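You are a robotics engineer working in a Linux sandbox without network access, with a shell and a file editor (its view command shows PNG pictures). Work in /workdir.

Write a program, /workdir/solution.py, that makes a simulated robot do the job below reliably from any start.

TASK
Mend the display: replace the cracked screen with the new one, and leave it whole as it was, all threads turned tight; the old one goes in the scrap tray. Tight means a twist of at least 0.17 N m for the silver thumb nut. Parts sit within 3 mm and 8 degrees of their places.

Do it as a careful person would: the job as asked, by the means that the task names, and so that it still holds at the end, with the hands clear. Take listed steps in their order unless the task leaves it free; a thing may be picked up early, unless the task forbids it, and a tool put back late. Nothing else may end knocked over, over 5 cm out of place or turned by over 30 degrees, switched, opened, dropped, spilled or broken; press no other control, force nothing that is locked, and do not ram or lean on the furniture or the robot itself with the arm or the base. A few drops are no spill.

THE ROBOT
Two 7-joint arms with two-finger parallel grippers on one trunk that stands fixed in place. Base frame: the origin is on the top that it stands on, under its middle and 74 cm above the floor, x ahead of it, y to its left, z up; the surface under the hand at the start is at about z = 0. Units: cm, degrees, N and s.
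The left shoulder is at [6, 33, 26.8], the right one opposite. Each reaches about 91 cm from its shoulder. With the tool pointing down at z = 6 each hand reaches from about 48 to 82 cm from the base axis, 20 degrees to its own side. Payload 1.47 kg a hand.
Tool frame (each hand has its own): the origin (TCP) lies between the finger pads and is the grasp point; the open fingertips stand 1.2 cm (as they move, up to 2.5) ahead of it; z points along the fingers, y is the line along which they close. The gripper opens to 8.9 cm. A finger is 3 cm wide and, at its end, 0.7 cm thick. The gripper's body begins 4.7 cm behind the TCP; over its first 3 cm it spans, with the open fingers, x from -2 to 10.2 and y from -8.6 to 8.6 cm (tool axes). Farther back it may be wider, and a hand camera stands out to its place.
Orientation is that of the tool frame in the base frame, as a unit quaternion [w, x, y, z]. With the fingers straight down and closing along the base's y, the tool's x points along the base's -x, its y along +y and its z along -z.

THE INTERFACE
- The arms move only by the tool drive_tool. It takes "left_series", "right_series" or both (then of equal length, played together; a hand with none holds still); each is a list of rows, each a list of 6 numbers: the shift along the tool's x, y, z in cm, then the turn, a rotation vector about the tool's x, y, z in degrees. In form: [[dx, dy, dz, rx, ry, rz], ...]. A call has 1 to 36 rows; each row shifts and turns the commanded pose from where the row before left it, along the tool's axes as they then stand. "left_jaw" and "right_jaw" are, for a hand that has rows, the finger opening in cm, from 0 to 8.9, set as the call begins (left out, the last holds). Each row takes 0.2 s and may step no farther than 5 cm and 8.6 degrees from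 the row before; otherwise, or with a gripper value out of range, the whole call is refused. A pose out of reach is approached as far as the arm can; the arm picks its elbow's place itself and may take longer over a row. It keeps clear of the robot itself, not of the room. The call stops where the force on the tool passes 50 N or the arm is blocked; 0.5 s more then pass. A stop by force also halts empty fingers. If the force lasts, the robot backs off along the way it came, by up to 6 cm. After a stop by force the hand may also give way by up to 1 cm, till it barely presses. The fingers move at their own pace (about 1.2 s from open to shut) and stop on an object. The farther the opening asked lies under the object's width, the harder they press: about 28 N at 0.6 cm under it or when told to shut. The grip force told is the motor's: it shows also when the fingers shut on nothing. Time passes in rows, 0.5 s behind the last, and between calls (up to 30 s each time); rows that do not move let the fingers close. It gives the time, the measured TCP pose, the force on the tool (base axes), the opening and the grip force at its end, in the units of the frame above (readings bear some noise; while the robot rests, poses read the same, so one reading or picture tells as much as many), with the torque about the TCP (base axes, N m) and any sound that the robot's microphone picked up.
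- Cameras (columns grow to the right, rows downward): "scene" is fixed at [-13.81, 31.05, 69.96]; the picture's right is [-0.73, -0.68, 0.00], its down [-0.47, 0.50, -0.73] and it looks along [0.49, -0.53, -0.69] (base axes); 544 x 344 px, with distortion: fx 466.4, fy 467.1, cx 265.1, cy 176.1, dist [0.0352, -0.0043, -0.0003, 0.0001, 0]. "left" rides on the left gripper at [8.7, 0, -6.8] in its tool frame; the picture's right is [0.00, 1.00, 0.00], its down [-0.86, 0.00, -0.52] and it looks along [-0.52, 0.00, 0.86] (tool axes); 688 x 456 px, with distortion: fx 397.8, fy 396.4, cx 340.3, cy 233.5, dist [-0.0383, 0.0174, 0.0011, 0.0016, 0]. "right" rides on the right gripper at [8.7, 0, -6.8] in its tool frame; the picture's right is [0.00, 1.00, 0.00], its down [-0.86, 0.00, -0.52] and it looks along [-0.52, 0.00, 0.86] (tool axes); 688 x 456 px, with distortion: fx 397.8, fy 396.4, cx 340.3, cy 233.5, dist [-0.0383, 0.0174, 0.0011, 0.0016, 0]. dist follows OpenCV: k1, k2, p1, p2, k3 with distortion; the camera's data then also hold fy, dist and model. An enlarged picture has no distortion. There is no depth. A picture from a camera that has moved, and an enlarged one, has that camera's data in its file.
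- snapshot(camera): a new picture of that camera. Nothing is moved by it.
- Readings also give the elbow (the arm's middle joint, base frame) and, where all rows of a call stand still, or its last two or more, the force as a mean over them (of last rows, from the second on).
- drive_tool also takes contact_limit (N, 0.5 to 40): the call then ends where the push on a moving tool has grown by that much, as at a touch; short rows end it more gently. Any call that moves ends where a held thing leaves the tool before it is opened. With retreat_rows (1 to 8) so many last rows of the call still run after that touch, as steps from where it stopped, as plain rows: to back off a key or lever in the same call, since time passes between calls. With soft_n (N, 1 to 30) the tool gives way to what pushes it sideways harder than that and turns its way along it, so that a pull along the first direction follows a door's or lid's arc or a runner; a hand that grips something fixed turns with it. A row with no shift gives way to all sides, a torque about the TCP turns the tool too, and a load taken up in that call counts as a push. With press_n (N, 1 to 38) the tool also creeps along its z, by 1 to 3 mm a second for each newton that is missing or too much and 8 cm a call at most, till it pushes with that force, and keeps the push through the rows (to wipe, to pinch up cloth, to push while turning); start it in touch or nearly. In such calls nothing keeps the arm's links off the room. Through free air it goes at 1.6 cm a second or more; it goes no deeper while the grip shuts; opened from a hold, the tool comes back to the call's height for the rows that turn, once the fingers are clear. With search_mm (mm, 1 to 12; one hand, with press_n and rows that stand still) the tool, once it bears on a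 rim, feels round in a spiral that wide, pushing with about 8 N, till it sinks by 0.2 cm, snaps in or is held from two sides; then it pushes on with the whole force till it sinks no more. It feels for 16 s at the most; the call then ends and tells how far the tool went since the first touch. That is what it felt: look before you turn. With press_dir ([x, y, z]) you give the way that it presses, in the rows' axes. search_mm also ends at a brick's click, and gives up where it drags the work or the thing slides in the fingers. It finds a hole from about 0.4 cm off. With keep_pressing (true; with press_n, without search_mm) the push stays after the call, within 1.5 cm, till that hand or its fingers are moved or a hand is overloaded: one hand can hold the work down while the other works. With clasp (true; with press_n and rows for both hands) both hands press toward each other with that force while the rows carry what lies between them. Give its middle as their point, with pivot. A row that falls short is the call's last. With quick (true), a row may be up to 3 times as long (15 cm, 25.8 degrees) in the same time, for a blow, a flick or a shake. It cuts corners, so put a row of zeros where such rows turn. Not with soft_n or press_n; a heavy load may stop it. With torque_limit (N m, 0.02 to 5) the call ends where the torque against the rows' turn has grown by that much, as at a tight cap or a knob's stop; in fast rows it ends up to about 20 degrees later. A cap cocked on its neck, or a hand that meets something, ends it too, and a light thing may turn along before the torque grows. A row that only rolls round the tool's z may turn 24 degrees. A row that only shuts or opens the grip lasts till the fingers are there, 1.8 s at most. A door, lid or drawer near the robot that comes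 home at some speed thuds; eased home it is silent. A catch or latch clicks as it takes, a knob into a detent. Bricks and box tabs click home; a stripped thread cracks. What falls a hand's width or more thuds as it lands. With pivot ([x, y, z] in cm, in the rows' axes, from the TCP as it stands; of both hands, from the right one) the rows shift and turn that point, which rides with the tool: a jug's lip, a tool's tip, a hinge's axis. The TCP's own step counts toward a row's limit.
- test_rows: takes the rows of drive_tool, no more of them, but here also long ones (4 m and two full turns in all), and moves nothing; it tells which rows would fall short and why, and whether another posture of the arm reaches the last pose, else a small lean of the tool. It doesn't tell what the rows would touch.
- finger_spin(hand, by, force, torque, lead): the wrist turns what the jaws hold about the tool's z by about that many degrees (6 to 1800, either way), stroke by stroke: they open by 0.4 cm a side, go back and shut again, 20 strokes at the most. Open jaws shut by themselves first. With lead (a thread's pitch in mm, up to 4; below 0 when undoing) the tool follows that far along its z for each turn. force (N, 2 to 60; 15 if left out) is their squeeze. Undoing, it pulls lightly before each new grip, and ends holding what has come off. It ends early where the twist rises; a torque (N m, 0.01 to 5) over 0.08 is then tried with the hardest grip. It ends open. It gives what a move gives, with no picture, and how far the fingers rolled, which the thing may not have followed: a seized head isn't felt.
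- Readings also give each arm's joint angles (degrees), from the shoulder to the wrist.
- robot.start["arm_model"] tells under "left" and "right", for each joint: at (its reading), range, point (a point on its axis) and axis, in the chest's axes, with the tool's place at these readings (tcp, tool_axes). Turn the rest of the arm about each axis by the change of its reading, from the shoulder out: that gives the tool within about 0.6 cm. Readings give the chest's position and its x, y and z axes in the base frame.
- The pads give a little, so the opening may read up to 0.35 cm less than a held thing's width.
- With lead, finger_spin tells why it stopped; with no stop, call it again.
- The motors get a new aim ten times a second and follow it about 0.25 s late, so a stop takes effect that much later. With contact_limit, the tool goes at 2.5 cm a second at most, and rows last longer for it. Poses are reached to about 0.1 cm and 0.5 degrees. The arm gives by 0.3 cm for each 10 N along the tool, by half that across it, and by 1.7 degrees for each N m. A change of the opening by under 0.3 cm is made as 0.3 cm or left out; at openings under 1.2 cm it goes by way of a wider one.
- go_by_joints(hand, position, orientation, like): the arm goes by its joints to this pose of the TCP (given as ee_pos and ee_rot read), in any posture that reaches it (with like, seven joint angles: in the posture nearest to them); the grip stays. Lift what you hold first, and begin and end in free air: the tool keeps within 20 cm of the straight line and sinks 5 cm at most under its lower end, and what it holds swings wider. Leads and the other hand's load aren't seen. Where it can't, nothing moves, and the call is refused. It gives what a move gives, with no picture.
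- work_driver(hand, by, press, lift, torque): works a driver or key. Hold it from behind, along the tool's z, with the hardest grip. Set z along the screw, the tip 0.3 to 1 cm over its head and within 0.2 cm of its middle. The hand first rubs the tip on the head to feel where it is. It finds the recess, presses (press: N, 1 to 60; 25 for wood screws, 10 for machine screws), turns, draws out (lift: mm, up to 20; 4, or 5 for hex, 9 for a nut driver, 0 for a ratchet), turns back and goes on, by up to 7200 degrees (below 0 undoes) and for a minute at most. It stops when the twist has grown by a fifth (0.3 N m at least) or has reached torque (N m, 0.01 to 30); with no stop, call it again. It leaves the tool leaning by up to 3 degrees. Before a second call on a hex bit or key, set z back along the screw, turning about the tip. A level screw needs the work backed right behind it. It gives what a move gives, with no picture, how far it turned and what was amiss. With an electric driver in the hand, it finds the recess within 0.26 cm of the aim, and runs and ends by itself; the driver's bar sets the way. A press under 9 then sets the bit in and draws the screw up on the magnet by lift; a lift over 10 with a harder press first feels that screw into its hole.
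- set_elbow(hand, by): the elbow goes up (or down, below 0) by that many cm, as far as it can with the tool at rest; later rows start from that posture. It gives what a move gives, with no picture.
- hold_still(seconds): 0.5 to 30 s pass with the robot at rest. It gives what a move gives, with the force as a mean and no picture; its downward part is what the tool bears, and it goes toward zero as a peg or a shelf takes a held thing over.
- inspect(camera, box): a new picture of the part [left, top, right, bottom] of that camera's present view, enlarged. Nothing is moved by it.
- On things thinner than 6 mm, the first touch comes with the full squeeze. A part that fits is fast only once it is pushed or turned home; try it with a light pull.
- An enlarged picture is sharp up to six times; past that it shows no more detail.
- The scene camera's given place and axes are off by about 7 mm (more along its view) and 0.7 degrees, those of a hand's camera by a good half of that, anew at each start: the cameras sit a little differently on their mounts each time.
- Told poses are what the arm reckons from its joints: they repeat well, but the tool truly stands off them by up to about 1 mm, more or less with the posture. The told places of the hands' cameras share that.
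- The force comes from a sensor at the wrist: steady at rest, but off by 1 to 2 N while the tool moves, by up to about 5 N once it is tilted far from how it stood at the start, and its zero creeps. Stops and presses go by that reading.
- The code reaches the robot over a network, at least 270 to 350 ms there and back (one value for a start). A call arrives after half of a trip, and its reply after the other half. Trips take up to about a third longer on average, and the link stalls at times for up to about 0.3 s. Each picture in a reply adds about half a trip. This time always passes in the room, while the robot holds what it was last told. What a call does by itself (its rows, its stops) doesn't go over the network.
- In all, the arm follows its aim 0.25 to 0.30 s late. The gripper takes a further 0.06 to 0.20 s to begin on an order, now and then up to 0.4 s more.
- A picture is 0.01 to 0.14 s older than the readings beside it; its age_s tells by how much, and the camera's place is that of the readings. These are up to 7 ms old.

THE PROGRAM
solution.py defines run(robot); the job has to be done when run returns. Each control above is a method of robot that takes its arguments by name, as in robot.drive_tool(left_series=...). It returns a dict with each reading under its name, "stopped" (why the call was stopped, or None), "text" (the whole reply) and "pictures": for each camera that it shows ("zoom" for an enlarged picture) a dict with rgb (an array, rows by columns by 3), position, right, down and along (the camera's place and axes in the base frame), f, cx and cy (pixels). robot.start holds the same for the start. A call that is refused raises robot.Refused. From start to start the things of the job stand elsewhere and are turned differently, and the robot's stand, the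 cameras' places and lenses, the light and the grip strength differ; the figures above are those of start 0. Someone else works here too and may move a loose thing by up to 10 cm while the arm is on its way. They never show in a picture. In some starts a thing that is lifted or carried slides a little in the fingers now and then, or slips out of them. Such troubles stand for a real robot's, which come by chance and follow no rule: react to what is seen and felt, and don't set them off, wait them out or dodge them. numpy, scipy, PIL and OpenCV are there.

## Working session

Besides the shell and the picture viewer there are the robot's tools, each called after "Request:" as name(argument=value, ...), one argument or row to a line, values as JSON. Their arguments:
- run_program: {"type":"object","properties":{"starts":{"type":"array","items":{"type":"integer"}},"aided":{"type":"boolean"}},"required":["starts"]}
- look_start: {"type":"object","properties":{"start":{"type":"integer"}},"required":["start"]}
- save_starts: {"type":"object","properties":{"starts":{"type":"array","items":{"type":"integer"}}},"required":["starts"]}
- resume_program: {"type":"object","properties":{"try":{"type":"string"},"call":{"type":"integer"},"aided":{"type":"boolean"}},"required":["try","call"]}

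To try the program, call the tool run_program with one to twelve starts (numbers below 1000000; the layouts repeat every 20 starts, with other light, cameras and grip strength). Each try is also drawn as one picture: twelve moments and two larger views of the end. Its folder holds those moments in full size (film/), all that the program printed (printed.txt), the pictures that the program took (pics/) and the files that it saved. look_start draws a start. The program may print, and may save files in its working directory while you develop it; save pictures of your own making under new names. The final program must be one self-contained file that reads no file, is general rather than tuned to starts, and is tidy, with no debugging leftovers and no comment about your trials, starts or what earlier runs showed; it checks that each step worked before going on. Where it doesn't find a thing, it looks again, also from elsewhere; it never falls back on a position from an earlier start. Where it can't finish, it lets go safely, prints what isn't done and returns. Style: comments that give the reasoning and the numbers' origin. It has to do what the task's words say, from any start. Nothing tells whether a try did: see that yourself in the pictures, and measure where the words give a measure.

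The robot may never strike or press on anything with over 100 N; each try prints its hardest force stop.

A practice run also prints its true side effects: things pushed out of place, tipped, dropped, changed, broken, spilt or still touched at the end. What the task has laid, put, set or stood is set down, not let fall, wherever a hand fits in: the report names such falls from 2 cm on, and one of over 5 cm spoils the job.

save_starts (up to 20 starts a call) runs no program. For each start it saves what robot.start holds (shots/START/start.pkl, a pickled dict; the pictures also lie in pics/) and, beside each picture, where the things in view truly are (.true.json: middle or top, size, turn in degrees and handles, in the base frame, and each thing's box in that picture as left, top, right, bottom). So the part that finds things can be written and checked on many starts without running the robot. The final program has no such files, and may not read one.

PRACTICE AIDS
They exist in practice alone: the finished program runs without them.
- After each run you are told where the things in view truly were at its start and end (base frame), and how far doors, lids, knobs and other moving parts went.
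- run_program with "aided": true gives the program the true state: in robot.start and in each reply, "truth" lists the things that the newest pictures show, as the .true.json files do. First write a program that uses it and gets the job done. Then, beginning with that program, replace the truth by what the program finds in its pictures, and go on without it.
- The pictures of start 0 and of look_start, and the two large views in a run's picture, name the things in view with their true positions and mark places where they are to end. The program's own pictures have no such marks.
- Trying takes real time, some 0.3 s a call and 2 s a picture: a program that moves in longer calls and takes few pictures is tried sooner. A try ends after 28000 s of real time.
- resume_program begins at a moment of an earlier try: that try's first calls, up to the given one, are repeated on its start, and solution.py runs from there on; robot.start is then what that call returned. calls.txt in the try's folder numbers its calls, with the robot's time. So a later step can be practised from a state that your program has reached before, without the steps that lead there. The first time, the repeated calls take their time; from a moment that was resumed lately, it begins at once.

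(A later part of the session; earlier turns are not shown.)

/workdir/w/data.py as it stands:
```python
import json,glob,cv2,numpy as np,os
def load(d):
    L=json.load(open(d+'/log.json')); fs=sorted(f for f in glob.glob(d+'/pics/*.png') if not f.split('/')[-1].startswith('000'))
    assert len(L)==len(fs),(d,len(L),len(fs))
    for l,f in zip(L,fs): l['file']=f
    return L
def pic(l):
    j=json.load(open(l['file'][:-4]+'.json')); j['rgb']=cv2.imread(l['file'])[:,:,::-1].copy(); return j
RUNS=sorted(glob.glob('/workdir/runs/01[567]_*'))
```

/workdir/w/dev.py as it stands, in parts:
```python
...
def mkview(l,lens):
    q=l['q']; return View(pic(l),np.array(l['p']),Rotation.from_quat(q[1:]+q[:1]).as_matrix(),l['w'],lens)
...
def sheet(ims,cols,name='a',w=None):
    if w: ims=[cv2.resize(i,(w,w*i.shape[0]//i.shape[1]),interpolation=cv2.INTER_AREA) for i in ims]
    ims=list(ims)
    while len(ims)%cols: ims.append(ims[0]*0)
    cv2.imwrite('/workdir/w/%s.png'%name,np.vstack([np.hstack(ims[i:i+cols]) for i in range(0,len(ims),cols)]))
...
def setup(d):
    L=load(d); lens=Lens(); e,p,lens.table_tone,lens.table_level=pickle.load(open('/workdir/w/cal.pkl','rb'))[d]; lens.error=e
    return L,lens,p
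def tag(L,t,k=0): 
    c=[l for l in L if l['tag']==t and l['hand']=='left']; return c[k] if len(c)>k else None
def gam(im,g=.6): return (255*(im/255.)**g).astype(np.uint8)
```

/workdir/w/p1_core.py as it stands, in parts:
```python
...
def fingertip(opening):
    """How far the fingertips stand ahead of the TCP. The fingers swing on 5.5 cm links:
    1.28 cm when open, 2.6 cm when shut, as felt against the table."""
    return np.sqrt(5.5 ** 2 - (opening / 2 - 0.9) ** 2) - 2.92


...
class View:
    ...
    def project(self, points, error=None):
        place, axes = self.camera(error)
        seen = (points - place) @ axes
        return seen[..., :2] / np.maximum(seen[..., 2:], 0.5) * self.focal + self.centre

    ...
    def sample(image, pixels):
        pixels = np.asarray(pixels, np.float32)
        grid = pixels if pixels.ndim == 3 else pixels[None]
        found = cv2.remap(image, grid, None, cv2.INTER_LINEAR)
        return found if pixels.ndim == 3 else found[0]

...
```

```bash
        below = underside(part, step=1.0)
        twins = [other.pose for other in self.parts if other is not part and other.shape is part.shape]

        def allowed(poses):
            gap = relief.gap(below @ frame(poses).transpose(0, 2, 1) + poses[:, None, :3])
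            ok = np.abs(gap) < 0.4
            for twin in twins:
                ok &= np.linalg.norm(poses[:, :3] - twin[:3], axis=1) > 1.2
            return ok

        for yaw in (90, 135, 180):
            arm.hover([*part.pose[:2], 20], down(yaw), 8.9)
            guess = flat(*part.pose[:2], 2.0, 90)
            pose, match = locate([arm.look()], part.shape, guess, [12, 12, 2.3, 0 if part.shape is NUT else 180, 0, 0], allowed)
            if match >= part.shape.sure:
                part.pose = pose
                return
        raise GiveUp(f"the {part.name} was not found")

    def find_studs(self, arm):
        """Measures the studs anew: the case has 1 mm of play in its jig and a hole has as little."""
        for _ in range(2):
            arm.hover([*self.display[:2], HOVER], down(self.display[3]), 7)
            pose, match = locate([arm.look()], STUDS, self.display, [0.25, 0.25, 0, 2, 0, 0])
            if match >= STUDS.sure:
                self.display = pose
                return

    # ------------------------------------------------------------ taking, carrying and setting down

    def plan_grip(self, part, deepest):
        """The tool pose of the deepest grip that leaves the hand 1 mm clear of all around.
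        Depth counts from the part's underside; a deep grip outlasts a slide in the fingers."""
        relief, hand = self.relief(without=part), hand_points(part.width)
        axes = down(self.heading(part))
        for depth in np.arange(deepest, 0.25 - part.height, -0.05):
            place = to_base(part.pose, [0, 0, fingertip(part.width) - depth])
            if relief.gap(place + hand @ axes.T) >= 0.1:
                return place, axes
        raise Trouble("there is no room for the fingers")

    def take(self, arm, part, deepest):
        self.find(arm, part)
        if part.shape is NUT and self.on_studs(part):
            return self.unscrew(arm, part)
        place, axes = self.plan_grip(part, deepest)
        arm.move(place - 2 * axes[:, 2], axes)
        if not self.recognise(arm, part):
            raise Trouble("it has been moved")
        place, axes = self.plan_grip(part, deepest)
        arm.move(place - 2 * axes[:, 2], axes)
        if arm.move(place, step=0.5, contact_limit=6):
            raise Trouble("the fingers met something")
        arm.grip(part.width - SQUEEZE)
        if abs(arm.opening() - part.width) > 0.25:
            raise Trouble("the fingers did not close on it")
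        self.recognise(arm, part, 0.3)
        part.note_grip(arm, part.pose)

    def carry(self, arm, part, goal):
        """Lifts the part and brings it over goal, no higher than the way needs: should it slip,
        it falls the least. It passes the studs lengthwise, so that it would not roll off them."""
        relief, below = self.relief(without=part), underside(part, margin=1.0)
        start = part.held_pose(arm.place, arm.axes)
        stops = [start, goal]
        for here, there in ((start, goal), (goal, start)):
            along = to_own(self.display, there[:3])[0]
            if part.shape is not NUT and apart(here, self.display) < 1 and abs(along) > 13:
                stops.insert(1, shifted(flat(*self.display[:3], here[3]), [13 * np.sign(to_own(here, there[:3])[0])]))
        tools = [part.tool_for(flat(*stop[:2], 0, stop[3])) for stop in stops]
        way = tools[:1] + [pose for a, b in zip(tools, tools[1:]) for pose in line(a, b, 2.0)]
        need = np.array([relief.under(to_base(part.held_pose(*pose), below)).max() + CLEARANCE for pose in way])
        need[0] = max(need[0], start[2] + CLEARANCE)
        # Each height holds for a row before and after it, since rows cut corners; slopes are 1.5 cm a row.
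        rows_off = np.abs(np.arange(len(way))[:, None] - np.arange(len(way)))
        heights = (need - 1.5 * np.maximum(rows_off - 1, 0)).max(1)
        way = [(place + height * UP, axes) for (place, axes), height in zip(way, heights)]
        arm.move(*way[0], step=0.5)
        arm.follow(way[1:])
        self.check_grip(arm, part)
        place, axes = part.tool_for(goal)
        arm.move([*place[:2], arm.place[2]], axes)

    def check_grip(self, arm, part):
        """Sees whether the part has slid in the fingers: down, as mostly, or else in any way."""
        if arm.opening() < part.width - 0.4:
            raise Trouble("it is no longer in the fingers")
        view, guess = arm.look(), shifted(part.held_pose(*arm.measured()), [0, 0, -0.6])
        for spread in ([0, 0.1, 0.75, 0, 0, 0], [1.2, 0.1, 0.9, 0, 10, 0]):
            pose, match = locate([view], part.shape, guess, spread)
            if match >= part.shape.sure:
                return part.note_grip(arm, pose)

    def lower(self, arm, part, goal, step):
        """Lowers the part to goal or to a touch, and gives how far above goal it has stayed."""
        place, _ = part.tool_for(goal)
        arm.move([*arm.place[:2], place[2] - 0.25], step=step, contact_limit=2.5)
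        return arm.place[2] - place[2]

    def let_go(self, arm, part):
        """Opens the hand and lifts it clear. A part that is still held is first set down."""
        if part.in_hand is not None:
            try:
                if abs(arm.opening() - part.width) < 0.4:
                    arm.move([*arm.place[:2], fingertip(part.width)], step=0.2, contact_limit=2.5)
            except Trouble:
                pass
        self.release(arm, part)

    def release(self, arm, part):
        if part.in_hand is not None:
            part.pose, part.in_hand = part.held_pose(*arm.measured()), None
        arm.grip(part.width + 2 * SLACK)
        arm.rise(HOVER)

    def lay(self, arm, part, goal):
        """Moves a part to a resting place and sees that it lies there."""
        # The fingertips may reach as far below the part as they can at its goal.
        relief, hand = self.relief(without=part), hand_points(part.width)
        deepest = relief.gap(goal[:3] + fingertip(part.width) * UP + hand @ down(goal[3]).T) - 0.15
        self.take(arm, part, deepest)
        # Either way round will do, so the hand keeps to its range of headings.
        goal = shifted(goal, [0, 0, 0, 180 * (part.in_hand[1][1, 1] < 0)])
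        self.carry(arm, part, goal)
        if self.lower(arm, part, goal, 0.12) > 0.4:
            raise Trouble("it met something on the way down")
        self.release(arm, part)
        part.pose = flat(*part.pose[:2], goal[2], part.pose[3])
        if not self.recognise(arm, part):
            raise Trouble("it does not lie where it was put")

    def scrap(self):
        """Takes the cracked screen to the tray, by way of the right hand where the left can't reach."""
        if self.scrap_arm is self.left:
            return self.persist(self.lay, self.left, self.old, self.scrap_spot)
        self.persist(self.lay, self.left, self.old, self.parking[self.old])
        self.left.hover([30, 15, 35], down(90))
        place = np.array([*self.old.pose[:2], 28])
        self.right.swing(self.right.joints_for(place, down(90)), place, down(90))
        self.right.lens.learn_table(self.right.look())
        self.old.pose = self.calibrate(self.right, SCREEN, self.old.pose)
        self.persist(self.lay, self.right, self.old, self.scrap_spot)
        self.park_right()

    # ------------------------------------------------------------ studs and nuts

    def over_studs(self, arm, part, seat, leeway):
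        """Fetches a part and lowers it over the studs to the height seat, feeling for the holes if it catches."""
        self.find_studs(arm)
        goal = shifted(self.display, [part.seat[0], 0, seat])
        # The fingers end above the case's rim, or for a nut above the bezel.
        self.take(arm, part, seat - 0.15 - (self.nuts[0].seat[2] if part.shape is NUT else self.new.seat[2]))
        if part is self.new:
            goal[3] += wrap(self.keyed - goal[3]) // 90 // 2 * 0 + 180 * (abs(wrap(self.keyed - goal[3])) > 90)
        else:
            goal[3] += 180 * (part.in_hand[1][1, 1] < 0)
        self.carry(arm, part, goal)
        step = 0.06 if part.shape is NUT else 0.15
        for _ in range(2):
            if self.lower(arm, part, goal, step) < leeway:
                return
            arm.drive([STILL] * 3, press_n=4, search_mm=3)
        if self.lower(arm, part, goal, step) >= leeway:
            raise Trouble("it does not go over the studs")

    def fit(self, arm, part):
        self.over_studs(arm, part, part.seat[2], 0.25)
        self.release(arm, part)
        part.pose = flat(*part.pose[:2], part.seat[2], part.pose[3])
        if not self.recognise(arm, part):
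            raise Trouble("it does not lie flat in its seat")

    def begin_strokes(self, arm, nut, way):
        """Puts the open fingers round a nut on its stud, rolled back for the longest stroke that way.
        A stroke is a multiple of 30 degrees, so that each new grip meets two of the twelve flats."""
        arm.move([*nut.pose[:2], nut.pose[2] + 0.35 + fingertip(nut.width)], jaw=NUT_OPEN)
        back, on = arm.free_roll()
        arm.spin(back if way > 0 else on)
        return (on - back) // 30 * 30

    def unscrew(self, arm, nut):
        """Turns a nut off its thread and ends holding it."""
        stroke = self.begin_strokes(arm, nut, -1)
        height, empty = arm.place[2], arm.weight()
        rise = PITCH * stroke / 360
        for _ in range(int((TURNS + 3) * 360 / stroke)):
            arm.spin(-stroke, -rise, nut.width - SQUEEZE)
            height += rise
            nut.pose[2] = min(nut.pose[2] + rise, nut.seat[2] + PITCH * TURNS + 0.04)
            if nut.pose[2] > nut.seat[2] + PITCH * (TURNS + 0.3):
                # A nut that still holds lifts the display with it, which weighs 3 N.
                before = arm.place
                arm.move(before + 0.25 * UP)
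                if arm.weight() - empty < 1.7:
                    break
                arm.move(before)
            arm.spin(stroke, arm.place[2] - height, NUT_OPEN)
        else:
            raise GiveUp(f"the {nut.name} does not come off")
        arm.move(arm.place + 0.5 * UP)
        nut.pose = flat(*nut.pose[:2], nut.pose[2] + 0.75, pose_of(arm.place, arm.axes @ FLIP)[3])
        nut.note_grip(arm, nut.pose)
        arm.spin(wrap(nut.pose[3] - 90))

    def screw_on(self, arm, nut):
        """Sets a nut on its stud and runs it down until it meets the bezel."""
        self.over_studs(arm, nut, nut.seat[2] + PITCH * TURNS, 0.15)
        nut.pose, nut.in_hand = shifted(self.display, [nut.seat[0], 0, nut.seat[2] + PITCH * TURNS]), None
        arm.grip(NUT_OPEN)
        stroke = self.begin_strokes(arm, nut, 1)
        height, sink = arm.place[2], PITCH * stroke / 360
        lowest = height - PITCH * TURNS
        for _ in range(int((TURNS + 3) * 360 / stroke)):
            if arm.spin(stroke, sink, nut.width - SQUEEZE, torque_limit=0.12):
                break
            height = max(height - sink, lowest)
            arm.spin(-stroke, arm.place[2] - height, NUT_OPEN)
        arm.grip(NUT_OPEN)
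        arm.spin(wrap(pose_of(arm.place, arm.axes @ FLIP)[3] - 90))
        arm.rise(HOVER)
        pose, match = locate([arm.look()], NUT, shifted(self.display, nut.seat), [0.3, 0.3, 0.8, 0, 0, 0])
        if match < NUT.sure or pose[2] > nut.seat[2] + 0.3:
            raise Trouble("it has not run down its thread")
        nut.pose = shifted(self.display, nut.seat)

    def tighten(self, arm, nut):
        """Turns a seated nut on in small steps, each of about 0.02 N m, until the wrist feels it tight."""
        self.find(arm, nut)
        for _ in range(3):
            arm.move([*nut.pose[:2], nut.pose[2] + 0.35 + fingertip(nut.width)], down(135))
            idle = arm.read("wrist_torque")[2]
            arm.grip(0)
            for _ in range(26):
                arm.spin(3)
                if arm.read("wrist_torque")[2] - idle >= TIGHT:
                    return self.release(arm, nut)
            arm.grip(NUT_OPEN)
        raise Trouble("it does not get tight")

    def inspect(self):
        """Withdraws the hand and sees the display whole and the cracked screen in the tray."""
        self.left.hover(*self.lookout, jaw=8.9)
        view = self.left.look()
        for shape, pose, name in ((CLOSED, self.display, "display"), (SCREEN, self.old.pose, self.old.name)):
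            if locate([view], shape, pose, [0.5, 0.5, 0, 3, 0, 0])[1] < shape.sure:
                print(f"The {name} does not look as it should in the last picture.")


NUT_OPEN = 3.4


def run(robot):
    job = Job(robot)
    try:
        job.do()
        print("The display is mended.")
    except (GiveUp, Trouble, robot.Refused) as reason:
        print(f"Stopped: {reason}. Not done: {'; '.join(job.undone)}.")
E
python - <<'E'
s=open('/workdir/w/p4_job.py').read()
s=s.replace("""        if part is self.new:
            goal[3] += wrap(self.keyed - goal[3]) // 90 // 2 * 0 + 180 * (abs(wrap(self.keyed - goal[3])) > 90)
        else:
            goal[3] += 180 * (part.in_hand[1][1, 1] < 0)
""","""        # The new screen's slot has to meet the plug as the cracked one's did; the rest fits either way round.
        goal[3] += 180 * (self.slot_turned if part is self.new else part.in_hand[1][1, 1] < 0)
""")
s=s.replace("""        if self.scrap_arm is self.left:
            return""","""        self.left.hover([*self.display[:2], HOVER], down(self.display[3]))
        view = self.left.look()
        ways = [locate([view], SCREEN, shifted(self.display, [*self.old.seat, turn]), [0.3, 0.3, 0, 2, 0, 0])
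                for turn in (0, 180)]
        self.slot_turned = ways[1][1] > ways[0][1]
        self.old.pose = ways[int(self.slot_turned)][0]
        if self.scrap_arm is self.left:
            return""")
open('/workdir/w/p4_job.py','w').write(s)
E
cat > p9_debug.py <<'E'


# ======== development hook
import json, time, pickle, sys, traceback
np.set_printoptions(precision=2, suppress=True, linewidth=200)
LOG = []; CALLS = [0]; NOW = [0.0]; TRUTH = [None]; JOB = [None]
_look, _locate, _run = Arm.look, locate, run
NAMES = {id(v): k for k, v in globals().items() if isinstance(v, Shape)}
def look(self):
    v = _look(self); p, a = self.measured(); v.number = len(LOG)
    LOG.append(dict(tag=sys._getframe(1).f_code.co_name + '<' + sys._getframe(2).f_code.co_name, hand=self.hand, t=NOW[0], p=p.tolist(), q=self.read('ee_rot').tolist(), w=self.opening(), truth=TRUTH[0], found=[], error=self.lens.error.tolist(), call=CALLS[0]))
    return v
Arm.look = look
def locate(views, shape, guess, spread, *a, **k):
    t = time.time(); pose, q = _locate(views, shape, guess, spread, *a, **k); t = time.time() - t
    n = getattr(views[-1], 'number', -1); name = NAMES.get(id(shape), '?')
    print('    #%d %s %s %s q%.2f%s%s' % (n, sys._getframe(1).f_code.co_name, name, pose, q, ' LOW' * int(q < shape.sure), ' %.0fs' % t if t > 2 else ''))
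    if n >= 0: LOG[n]['found'].append((name, pose.tolist(), float(q)))
    return pose, q
def _trace(cls, name, show=lambda self, r: ''):
    f = getattr(cls, name)
    def g(self, *a, **k):
        r = f(self, *a, **k); print('  t%.0f c%d %s %s %s' % (NOW[0], CALLS[0], name, ' '.join(x.name for x in a if isinstance(x, Part)), show(self, r))); return r
    setattr(cls, name, g)
for _n in ('lay', 'fit', 'screw_on', 'unscrew', 'survey'): _trace(Job, _n)
_trace(Job, 'tighten', lambda s, r: ' '.join('%.0f' % (100 * x) for x in TQ[-16:]))
_trace(Job, 'lower', lambda s, r: '%.2f' % r); _trace(Job, 'calibrate', lambda s, r: '%s %s %s' % (r, s.left.lens.error, s.right.lens.error))
_trace(Job, 'plan_places', lambda s, r: '%s %s %s' % (s.scrap_arm.hand, s.scrap_spot[:4], [to_own(s.display, p[:3]) for p in s.parking.values()]))
_trace(Part, 'note_grip', lambda s, r: '%s %s' % (s.name, s.in_hand[0]))
TQ = []
class Spy:
    def __init__(s, r): s._r = r; s.start = r.start; s.Refused = r.Refused
    def __getattr__(s, n):
        def f(**k):
            CALLS[0] += 1
            try: r = getattr(s._r, n)(**k)
            except s.Refused as e: print('    REFUSED', n, e); raise
            NOW[0] = r.get('t', NOW[0])
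            if n == 'snapshot': TRUTH[0] = r.get('truth')
            if n == 'drive_tool':
                if k.get('left_series', [[0] * 6])[0][5] == 3: TQ.append(r['left_wrist_torque'][2])
                ex = [l for l in r['text'].split('\n') if not l.startswith(('left_', 'right_', 'chest', 't:', 'right joints allow', 'left joints allow')) and 'changed by as much' not in l]
                if ex: print('    !! t%.0f c%d' % (NOW[0], CALLS[0]), ' '.join(ex)[:230])
            return r
        return f
_init = Job.__init__
def init(self, robot): _init(self, robot); JOB[0] = self
Job.__init__ = init
def run(robot):
    t = time.time()
    try: _run(Spy(robot))
    except Exception: traceback.print_exc(file=sys.stdout)
    j = JOB[0]
    json.dump(dict(log=LOG, lens={a.hand: [a.lens.error.tolist(), None if a.lens.table_tone is None else a.lens.table_tone.tolist(), float(a.lens.table_level or 0)] for a in (j.left, j.right)}), open('log2.json', 'w'))
    print('real %.0f robot %.0f' % (time.time() - t, NOW[0])); print(' ' * 3100 + '.')
E
cat > build.sh <<'E'
cd /workdir/w; cat p1_core.py p2_shapes.py p3_arm.py p4_job.py "$@" > ../solution.py; python -c "import ast;ast.parse(open('/workdir/solution.py').read())"; wc -l ../solution.py
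E
sh build.sh p9_debug.py; python -c "exec(open('/workdir/solution.py').read())"
```

```text
1228 ../solution.py
```

Request:
run_program(
  starts=[0,8],
  aided=true,
)

```text
start 0: the program ran to its end; ended at 678 s after 332 calls; force stops 0; side effects: none; picture: runs/020_start0/film.png
truly, at the start (base frame, cm): new screen middle [25.5, 5.5, 1.6], turned -87.0 degrees; clear cover window middle [28.0, -14.0, 3.2], turned -90.0 degrees; black front bezel middle [28.0, -14.0, 3.8], turned -90.0 degrees; silver thumb nut middle [28.0, -8.4, 4.9], turned -90.0 degrees; silver thumb nut middle [28.0, -19.6, 4.9], turned -90.0 degrees; cracked screen middle [28.0, -14.0, 2.6], turned -90.0 degrees; scrap tray top [31.5, -34.0, 0.4], turned -90.0 degrees; scrap tray middle [31.5, -34.0, 1.1], turned -90.0 degrees; panel back case middle [28.0, -14.0, 2.9], turned -90.0 degrees; display leaflet middle [59.6, -19.3, 13.3], turned -95.0 degrees; yellow die spring middle [35.5, 22.5, 1.9], turned -90.0 degrees; black stop cap middle [41.5, 22.5, 0.9], turned -90.0 degrees; black stop cap middle [41.5, 29.0, 0.9], turned -90.0 degrees
truly, at the end (base frame, cm): new screen middle [27.9, -14.1, 2.6], turned -90.0 degrees; clear cover window middle [27.9, -14.1, 3.2], turned -90.0 degrees; black front bezel middle [27.9, -14.1, 3.8], turned -90.0 degrees; silver thumb nut middle [28.0, -8.4, 4.9], turned -9.0 degrees; silver thumb nut middle [28.0, -19.6, 4.9], turned -9.0 degrees; cracked screen middle [29.6, -33.1, 0.8], turned 0.0 degrees; scrap tray top [31.5, -34.0, 0.4], turned -90.0 degrees; display leaflet middle [59.6, -19.3, 13.3], turned -95.0 degrees; panel back case middle [28.0, -14.0, 2.9], turned -90.0 degrees; scrap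 tray middle [31.5, -34.0, 1.1], turned -90.0 degrees
                                                                                                                                                                                                                                                                                                                                                                                                                                                                                                                                                                                                                                                                                                                                                                                                                                                                                                                                                                                                                                                                                                                                                                                                                                                                                                                                                                                                                                                                                                                                                                                                                                                                                                                                                                                                                                                                                                                                                                                                                                                                                                                                                                                                                                                                                                                                                                                                                                          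                                                                                                                                                        .

start 8: the program ran to its end; ended at 797 s after 390 calls; force stops 0; side effects: none; picture: runs/020_start8/film.png
truly, at the start (base frame, cm): new screen middle [20.5, -4.5, 1.6], turned -87.0 degrees; clear cover window middle [23.0, -24.0, 3.2], turned -90.0 degrees; black front bezel middle [23.0, -24.0, 3.8], turned -90.0 degrees; silver thumb nut middle [23.0, -18.4, 4.9], turned -90.0 degrees; silver thumb nut middle [23.0, -29.6, 4.9], turned -90.0 degrees; cracked screen middle [23.0, -24.0, 2.6], turned -90.0 degrees; scrap tray top [26.5, -44.0, 0.4], turned -90.0 degrees; display leaflet middle [48.5, -12.4, 13.3], turned -93.0 degrees; black stop cap middle [36.5, 12.5, 0.9], turned -90.0 degrees; yellow die spring middle [30.5, 12.5, 1.9], turned -90.0 degrees; pilot punch middle [23.9, 10.6, 1.8], turned -90.0 degrees; scrap tray middle [26.5, -44.0, 1.1], turned -90.0 degrees; panel back case middle [23.0, -24.0, 2.9], turned -90.0 degrees; square punch middle [23.9, 14.6, 1.8], turned -90.0 degrees; black stop cap middle [36.5, 19.0, 0.9], turned -90.0 degrees; yellow die spring middle [30.5, 19.0, 1.9], turned -90.0 degrees
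truly, at the end (base frame, cm): new screen middle [23.0, -23.9, 2.6], turned -90.0 degrees; clear cover window middle [23.0, -24.0, 3.2], turned -90.0 degrees; black front bezel middle [23.0, -23.9, 3.8], turned -91.0 degrees; silver thumb nut middle [23.1, -18.4, 4.9], turned -12.0 degrees; silver thumb nut middle [23.0, -29.6, 4.9], turned -98.0 degrees; cracked screen middle [26.7, -44.1, 0.8], turned 0.0 degrees; scrap tray top [26.5, -44.0, 0.4], turned -90.0 degrees; display leaflet middle [48.5, -12.4, 13.3], turned -93.0 degrees; panel back case middle [23.0, -24.0, 2.9], turned -90.0 degrees; yellow die spring middle [30.5, 12.5, 1.9], turned -90.0 degrees; black stop cap middle [36.5, 12.5, 0.9], turned -90.0 degrees; pilot punch middle [23.9, 10.6, 1.8], turned -90.0 degrees; square punch middle [23.9, 14.6, 1.8], turned -90.0 degrees
                                                                                                                                                                                                                                                                                                                                                                                                                                                                                                                                                                                                                                                                                                                                                                                                                                                                                                                                                                                                                                                                                                                                                                                                                                                                                                                                                                                                                                                                                                                                                                                                  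                                                                                                                                                                                                                                                                                                                                                                                                                                                                                                                                                                                                                                                                                                                                                                                                                                                                                                                                                                                                .
```

```bash
cd /workdir; wc -l w/p?_*.py; cut -c1-190 runs/020_start8/printed.txt | grep -v '^ *\.\?$'
```

```text
  371 w/p1_core.py
   73 w/p2_shapes.py
  165 w/p3_arm.py
  564 w/p4_job.py
   55 w/p9_debug.py
 1228 total
    #0 survey CLOSED [ 23.07 -23.5    0.    90.08   0.     0.  ] q0.97 4s
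    #1 calibrate CLOSED [ 22.99 -23.51  -0.04  90.06   0.     0.  ] q0.99
    #2 calibrate CLOSED [ 23.21 -23.64  -0.04  89.98   0.     0.  ] q0.97
    #3 calibrate CLOSED [ 23.26 -24.02  -0.06  90.05   0.     0.  ] q0.97
    #4 calibrate CLOSED [ 23.28 -23.89  -0.02  90.05   0.     0.  ] q0.99
    #5 calibrate CLOSED [ 23.27 -23.86  -0.03  90.08   0.     0.  ] q0.90
  t35 c19 calibrate  [ 22.97 -23.85   0.    90.02   0.     0.  ] [ 0.3  -0.   -0.02 -0.14  0.06  0.03] [0. 0. 0. 0. 0. 0.]
    #0 find_fixture RACK [26.85 -4.36  0.    0.02  0.    0.  ] q0.80 3s
    #0 find_fixture TRAY [ 26.77 -44.12   0.   180.17   0.     0.  ] q0.83 3s
    #0 survey SCREEN [20.48 -4.35  1.2  93.11  0.    0.  ] q0.91
  t35 c19 plan_places  right [ 26.77 -44.12   0.4  180.17] [array([19.49, -4.39,  1.2 ]), array([ 19.48, -11.79,   1.2 ]), array([-6.5, -9.5,  0. ]), array([-11.1,  -2.5,   0. ]), array([ 5.
  t35 c19 survey  
    #6 recognise NUT [ 22.96 -29.46   4.2   90.02   0.     0.  ] q1.00
  t136 c55 note_grip  first nut [-0.02  0.    2.97]
  t138 c56 unscrew first nut 
    #7 check_grip NUT [ 25.45 -34.94   4.1   90.16   0.19   0.08] q1.00
  t142 c59 note_grip  first nut [-0.02 -0.    2.86]
  t154 c62 lower first nut 0.09
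    #8 recognise NUT [ 25.47 -34.88   0.    90.16   0.     0.  ] q1.00
  t158 c65 lay first nut 
    #9 recognise NUT [ 22.92 -18.2    4.2   90.02   0.     0.  ] q1.00
  t240 c92 note_grip  second nut [-0.05 -0.    3.04]
  t242 c93 unscrew second nut 
    #10 check_grip NUT [ 30.98 -18.28   4.32  89.84   0.33  -0.  ] q1.00
  t246 c96 note_grip  second nut [-0.05 -0.    2.83]
  t257 c99 lower second nut 0.10
    #11 recognise NUT [ 30.93 -18.13   0.    89.92   0.     0.  ] q1.00
  t260 c102 lay second nut 
    #12 recognise BEZEL [ 22.92 -23.79   3.4   90.06   0.     0.  ] q0.89
    #13 recognise BEZEL [ 22.95 -23.71   3.4   89.99   0.     0.  ] q0.85
    #14 recognise BEZEL [ 22.91 -23.74   3.4   89.86   0.     0.  ] q0.85
  t271 c110 note_grip  bezel [0.07 0.   1.49]
    #15 check_grip BEZEL [34.69 -4.32  2.65 89.84 -0.16  0.16] q0.76
  t278 c113 note_grip  bezel [ 0.07 -0.    1.44]
  t285 c116 lower bezel 0.06
    #16 recognise BEZEL [34.7  -4.37  1.2  89.89  0.    0.  ] q0.86
  t288 c119 lay bezel 
    #17 recognise WINDOW [ 22.99 -23.76   3.    90.12   0.     0.  ] q0.58
    #18 recognise WINDOW [ 23.23 -23.77   3.    89.8    0.     0.  ] q0.64
window: the fingers did not close on it; trying again
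    #19 recognise WINDOW [ 23.08 -23.82   3.    89.79   0.     0.  ] q0.64
    #20 recognise WINDOW [ 23.06 -23.82   3.    89.92   0.     0.  ] q0.71
    #21 recognise WINDOW [ 23.02 -23.82   3.    89.97   0.     0.  ] q0.71
  t314 c137 note_grip  window [0.08 0.   1.64]
    #22 check_grip WINDOW [27.3  -4.27  3.25 89.84  0.    0.16] q0.76
  t320 c140 note_grip  window [ 0.08 -0.    1.75]
  t328 c143 lower window -0.14
    #23 recognise WINDOW [27.33 -4.35  1.2  89.91  0.    0.  ] q0.80
  t331 c146 lay window 
    #24 scrap SCREEN [ 23.01 -23.8    2.2   89.97   0.     0.  ] q0.97
    #24 scrap SCREEN [ 23.   -23.8    2.2  269.91   0.     0.  ] q0.76
    #25 recognise SCREEN [ 23.01 -23.82   2.2   90.     0.     0.  ] q0.96
    #26 recognise SCREEN [ 23.01 -23.83   2.2   89.91   0.     0.  ] q0.95
    #27 recognise SCREEN [ 23.   -23.83   2.2   89.94   0.     0.  ] q0.92
  t347 c156 note_grip  cracked screen [0.08 0.   2.52]
    #28 check_grip SCREEN [ 32.47 -30.3    1.97  89.84   0.     0.16] q0.93
  t352 c159 note_grip  cracked screen [0.08 0.   2.49]
  t360 c162 lower cracked screen 0.02
    #29 recognise SCREEN [ 32.42 -30.28   0.    89.98   0.     0.  ] q1.00
  t364 c165 lay cracked screen 
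    #31 calibrate SCREEN [ 32.07 -30.51  -0.5   89.93   0.     0.  ] q0.93
    #32 calibrate SCREEN [ 32.08 -30.28  -0.47  89.81   0.     0.  ] q0.94
    #33 calibrate SCREEN [ 32.48 -30.14  -0.51  89.83   0.     0.  ] q0.94
    #34 calibrate SCREEN [ 32.33 -30.15  -0.45  89.84   0.     0.  ] q0.95
    #35 calibrate SCREEN [ 32.29 -30.11  -0.54  89.84   0.     0.  ] q0.90
  t395 c183 calibrate  [ 32.37 -30.46   0.    89.78   0.     0.  ] [ 0.3  -0.   -0.02 -0.14  0.06  0.03] [-0.17 -0.09 -0.59 -0.15  0.23  0.18]
    #36 recognise SCREEN [ 32.36 -30.43   0.    89.78   0.     0.  ] q0.92
    #37 recognise SCREEN [ 32.38 -30.46   0.    89.78   0.     0.  ] q0.88
    #38 recognise SCREEN [ 32.34 -30.46   0.    89.87   0.     0.  ] q0.87
  t407 c192 note_grip  cracked screen [0.05 0.   2.45]
    #39 check_grip SCREEN [ 26.71 -44.13   3.53 179.89  -0.    -0.23] q0.75
  t414 c195 note_grip  cracked screen [ 0.05 -0.    2.43]
  t423 c198 lower cracked screen 0.06
    #40 recognise SCREEN [  26.62  -44.12    0.4  -179.65    0.      0.  ] q0.94
  t427 c201 lay cracked screen 
    #41 find_studs STUDS [ 23.   -23.79   0.    89.88   0.     0.  ] q0.79
    #42 recognise SCREEN [20.1  -4.31  1.2  93.15  0.    0.  ] q0.96
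    #43 recognise SCREEN [20.11 -4.3   1.2  93.15  0.    0.  ] q0.95
    #44 recognise SCREEN [20.1  -4.31  1.2  93.11  0.    0.  ] q0.89
  t448 c214 note_grip  new screen [ 0.03 -0.    2.47]
    #45 check_grip SCREEN [ 23.   -23.81   6.35  90.     0.25   0.  ] q0.86
  t454 c217 note_grip  new screen [ 0.03 -0.    2.46]
  t465 c220 lower new screen 0.03
    #46 recognise SCREEN [ 22.97 -23.8    2.2   89.99   0.     0.  ] q0.99
  t468 c223 fit new screen 
    #47 find_studs STUDS [ 23.   -23.81   0.    89.86   0.     0.  ] q0.94
    #48 recognise WINDOW [27.38 -4.35  1.2  89.85  0.    0.  ] q0.81
    #49 recognise WINDOW [27.36 -4.32  1.2  89.97  0.    0.  ] q0.76
    #50 recognise WINDOW [27.34 -4.33  1.2  89.98  0.    0.  ] q0.79
  t481 c233 note_grip  window [ 0.02 -0.    1.63]
    #51 check_grip WINDOW [ 22.84 -23.84   6.62  90.     0.    -0.16] q0.72
  t487 c236 note_grip  window [0.02 0.   1.45]
  t496 c239 lower window 0.19
    #52 recognise WINDOW [ 23.   -23.88   3.    90.05   0.     0.  ] q0.69
  t499 c242 fit window 
    #53 find_studs STUDS [ 23.01 -23.83   0.    89.98   0.     0.  ] q0.94
    #54 recognise BEZEL [34.96 -4.39  1.2  89.75  0.    0.  ] q0.87
    #55 recognise BEZEL [34.98 -4.35  1.2  89.8   0.    0.  ] q0.81
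    #56 recognise BEZEL [34.99 -4.33  1.2  89.79  0.    0.  ] q0.73
  t512 c252 note_grip  bezel [-0.06  0.    1.46]
    #57 check_grip BEZEL [ 22.93 -23.99   6.46  89.92   0.16  -0.24] q0.76
  t518 c255 note_grip  bezel [-0.06  0.    1.44]
  t527 c258 lower bezel 0.01
    #58 recognise BEZEL [ 22.98 -23.99   3.4   90.     0.     0.  ] q0.95
  t530 c261 fit bezel 
    #59 find_studs STUDS [ 23.01 -23.86   0.    90.02   0.     0.  ] q0.94
    #60 recognise NUT [ 25.48 -34.91   0.    90.16   0.     0.  ] q1.00
    #61 recognise NUT [ 25.5  -34.88   0.    90.16   0.     0.  ] q1.00
    #62 recognise NUT [ 25.49 -34.88   0.    90.16   0.     0.  ] q1.00
  t543 c271 note_grip  first nut [ 0.04 -0.    2.72]
    #63 check_grip NUT [ 22.94 -29.43   6.42  89.92   0.16  -0.08] q1.00
  t549 c274 note_grip  first nut [0.04 0.   2.76]
  t558 c277 lower first nut -0.03
    !! t634 c303 stopped in row 5 (left hand): the torque grew by the amount asked; the commanded pose is now the measured one
    #64 screw_on NUT [ 22.95 -29.44   4.24  90.02   0.     0.  ] q1.00
  t640 c308 screw_on first nut 
    #65 find_studs STUDS [ 22.94 -23.82   0.    90.25   0.     0.  ] q0.90
    #66 recognise NUT [ 30.92 -18.11   0.    89.92   0.     0.  ] q1.00
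    #67 recognise NUT [ 30.95 -18.11   0.    89.92   0.     0.  ] q1.00
    #68 recognise NUT [ 30.97 -18.11   0.    89.92   0.     0.  ] q1.00
  t653 c318 note_grip  second nut [ 0.06 -0.    2.67]
    #69 check_grip NUT [ 22.95 -18.12   6.32  90.16  -0.08  -0.  ] q1.00
  t658 c321 note_grip  second nut [ 0.06 -0.    2.68]
  t668 c324 lower second nut -0.03
    !! t739 c346 stopped in row 3 (left hand): the torque grew by the amount asked; the commanded pose is now the measured one
    #70 screw_on NUT [ 22.93 -18.19   4.2   90.25   0.     0.  ] q1.00
  t746 c351 screw_on second nut 
    #71 recognise NUT [ 22.99 -29.4    4.2   90.02   0.     0.  ] q1.00
  t769 c369 tighten first nut 5 6 8 9 10 12 18 15 18 21 24 27
    #72 recognise NUT [ 23.03 -18.2    4.2   90.25   0.     0.  ] q1.00
  t791 c387 tighten second nut 18 21 24 27 16 16 11 9 6 2 -5 4 20 20 25 30
    #73 inspect CLOSED [ 22.93 -23.84   0.    89.52   0.     0.  ] q0.98
    #73 inspect SCREEN [  26.62  -43.87    0.4  -179.45    0.      0.  ] q0.96
The display is mended.
real 510 robot 796
```

View /workdir/runs/020_start8/film.png

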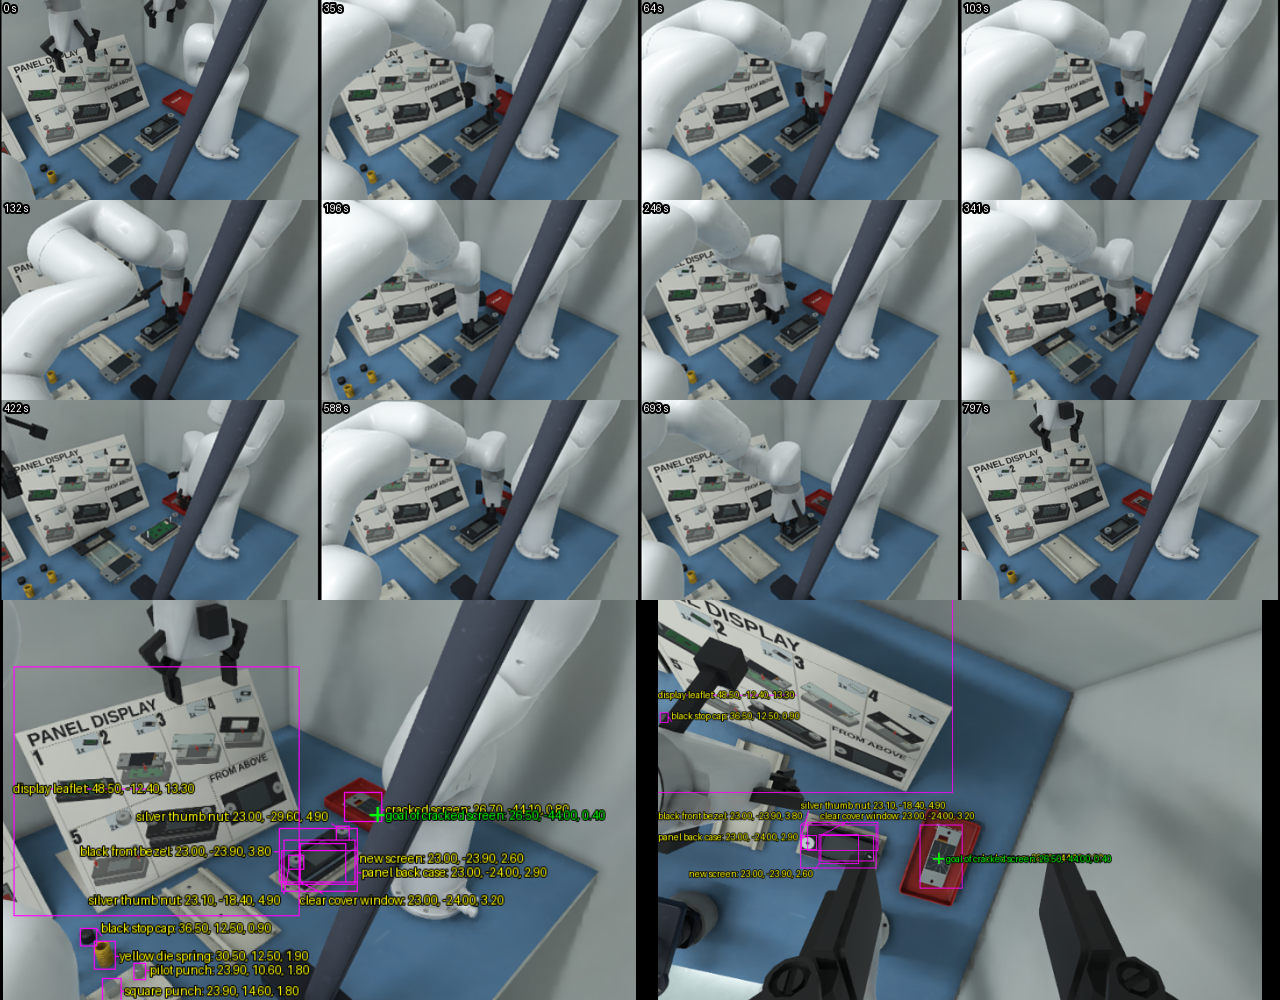

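```bash
cd /workdir/w; cat > t3.py <<'E'
from dev import *
L,lens,p=setup(RUNS[2]); ims=[]
for l in (tag(L,'window high',1),tag(L,'nut high')):
    v=mkview(l,lens); q=l['q']; R=Rotation.from_quat(q[1:]+q[:1]).as_matrix(); s=110; w=l['w']
    ys=w/2-1+np.arange(0,5*s)/s; zs=fingertip(w)+.5-np.arange(0,6*s)/s
    Y,Z=np.meshgrid(ys,zs)
    for sg in (1,-1):
        im=np.ascontiguousarray(gam(v.sample(v.rgb,v.project(np.array(l['p'])+np.stack([Y*0+1.5,sg*Y,Z],-1)@R.T))[:,:,::-1].clip(0,255),.5))
        for a in np.arange(0,5,.5):
            for b in np.arange(0,6,.5): cv2.drawMarker(im,(int(a*s),int(b*s)),(0,0,255) if a==1 or b==.5 else (0,255,255),cv2.MARKER_CROSS,5,1)
        ims.append(im[:,:400])
sheet(ims,4)
E
python t3.py; grep -v "#\|^ *\.\?$" ../runs/020_start0/printed.txt | cut -c1-150 | grep -v "note_grip\| lay \| fit "; grep "WINDOW\|recognise SCREEN\|recognise BEZEL" ../runs/020_start0/printed.txt | cut -c1-80
```

```text
  t33 c19 calibrate  [ 27.96 -13.95   0.    90.19   0.     0.  ] [ 0.16 -0.06  0.82  0.56 -0.02 -0.05] [0. 0. 0. 0. 0. 0.]
  t33 c19 plan_places  left [ 29.67 -33.08   0.4  180.2 ] [array([19.41, -4.41,  1.2 ]), array([ 19.42, -11.81,   1.2 ]), array([-5.6, -8. ,  0. ]), a
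  t33 c19 survey  
  t124 c48 unscrew first nut 
  t139 c54 lower first nut 0.11
  t224 c85 unscrew second nut 
  t239 c91 lower second nut 0.12
  t265 c108 lower bezel 0.07
  t292 c125 lower window -0.12
  t327 c145 lower cracked screen 0.08
  t357 c164 lower new screen 2.92
    !! t364 c165 the left tool went since the first touch: [0.12, 0.0, -2.84] stopped in row 3 (left hand): it sank and bears again, or is held from t
  t368 c168 lower new screen 0.06
  t396 c187 lower window -0.25
  t428 c208 lower bezel 0.10
  t458 c227 lower first nut -0.03
    !! t524 c247 stopped in row 13 (left hand): the torque grew by the amount asked; the commanded pose is now the measured one
  t530 c252 screw_on first nut 
  t558 c269 lower second nut 0.02
    !! t624 c289 stopped in row 13 (left hand): the torque grew by the amount asked; the commanded pose is now the measured one
  t630 c294 screw_on second nut 
  t652 c312 tighten first nut -1 3 13 16 14 18 18 23 24 27 30
  t673 c329 tighten second nut 18 23 24 27 30 6 11 10 13 18 18 22 23 25 28 30
The display is mended.
real 454 robot 677
    #12 recognise BEZEL [ 27.95 -13.95   3.4   90.58   0.     0.  ] q0.89
    #13 recognise BEZEL [ 27.96 -13.94   3.4   90.66   0.     0.  ] q0.89
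    #14 recognise BEZEL [ 27.85 -13.94   3.4   90.51   0.     0.  ] q0.80
    #16 recognise BEZEL [39.58  5.42  1.2  90.05  0.    0.  ] q0.85
    #17 recognise WINDOW [ 27.95 -13.95   3.    90.45   0.     0.  ] q0.67
    #18 recognise WINDOW [ 27.9  -13.97   3.    90.35   0.     0.  ] q0.72
    #19 recognise WINDOW [ 27.54 -13.94   3.    90.3    0.     0.  ] q0.71
    #20 check_grip WINDOW [32.18  5.54  3.18 90.16 -0.    0.24] q0.80
    #21 recognise WINDOW [32.2   5.6   1.2  90.09  0.    0.  ] q0.86
    #23 recognise SCREEN [ 27.84 -13.92   2.2   90.14   0.     0.  ] q0.98
    #24 recognise SCREEN [ 27.87 -13.93   2.2   90.2    0.     0.  ] q0.94
    #25 recognise SCREEN [ 27.85 -13.94   2.2   90.17   0.     0.  ] q0.86
    #27 recognise SCREEN [  29.55  -33.11    0.4  -179.83    0.      0.  ] q0.93
    #29 recognise SCREEN [24.96  5.58  1.2  91.97  0.    0.  ] q0.95
    #30 recognise SCREEN [24.96  5.55  1.2  91.97  0.    0.  ] q0.92
    #31 recognise SCREEN [24.86  5.51  1.2  92.38  0.    0.  ] q0.89
    #33 recognise SCREEN [ 27.84 -13.94   2.2   90.58   0.     0.  ] q0.98
    #35 recognise WINDOW [32.18  5.57  1.2  90.1   0.    0.  ] q0.85
    #36 recognise WINDOW [32.22  5.61  1.2  90.18  0.    0.  ] q0.81
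    #37 recognise WINDOW [32.13  5.6   1.2  90.59  0.    0.  ] q0.78
    #38 check_grip WINDOW [ 27.85 -13.98   5.07  90.4   -0.08  -0.08] q0.61
    #39 recognise WINDOW [ 27.94 -13.95   3.    90.25   0.     0.  ] q0.68
    #41 recognise BEZEL [39.84  5.39  1.2  90.13  0.    0.  ] q0.89
    #42 recognise BEZEL [39.84  5.37  1.2  90.06  0.    0.  ] q0.84
    #43 recognise BEZEL [39.73  5.37  1.2  90.43  0.    0.  ] q0.85
    #45 recognise BEZEL [ 27.82 -13.97   3.4   90.39   0.     0.  ] q0.89
```

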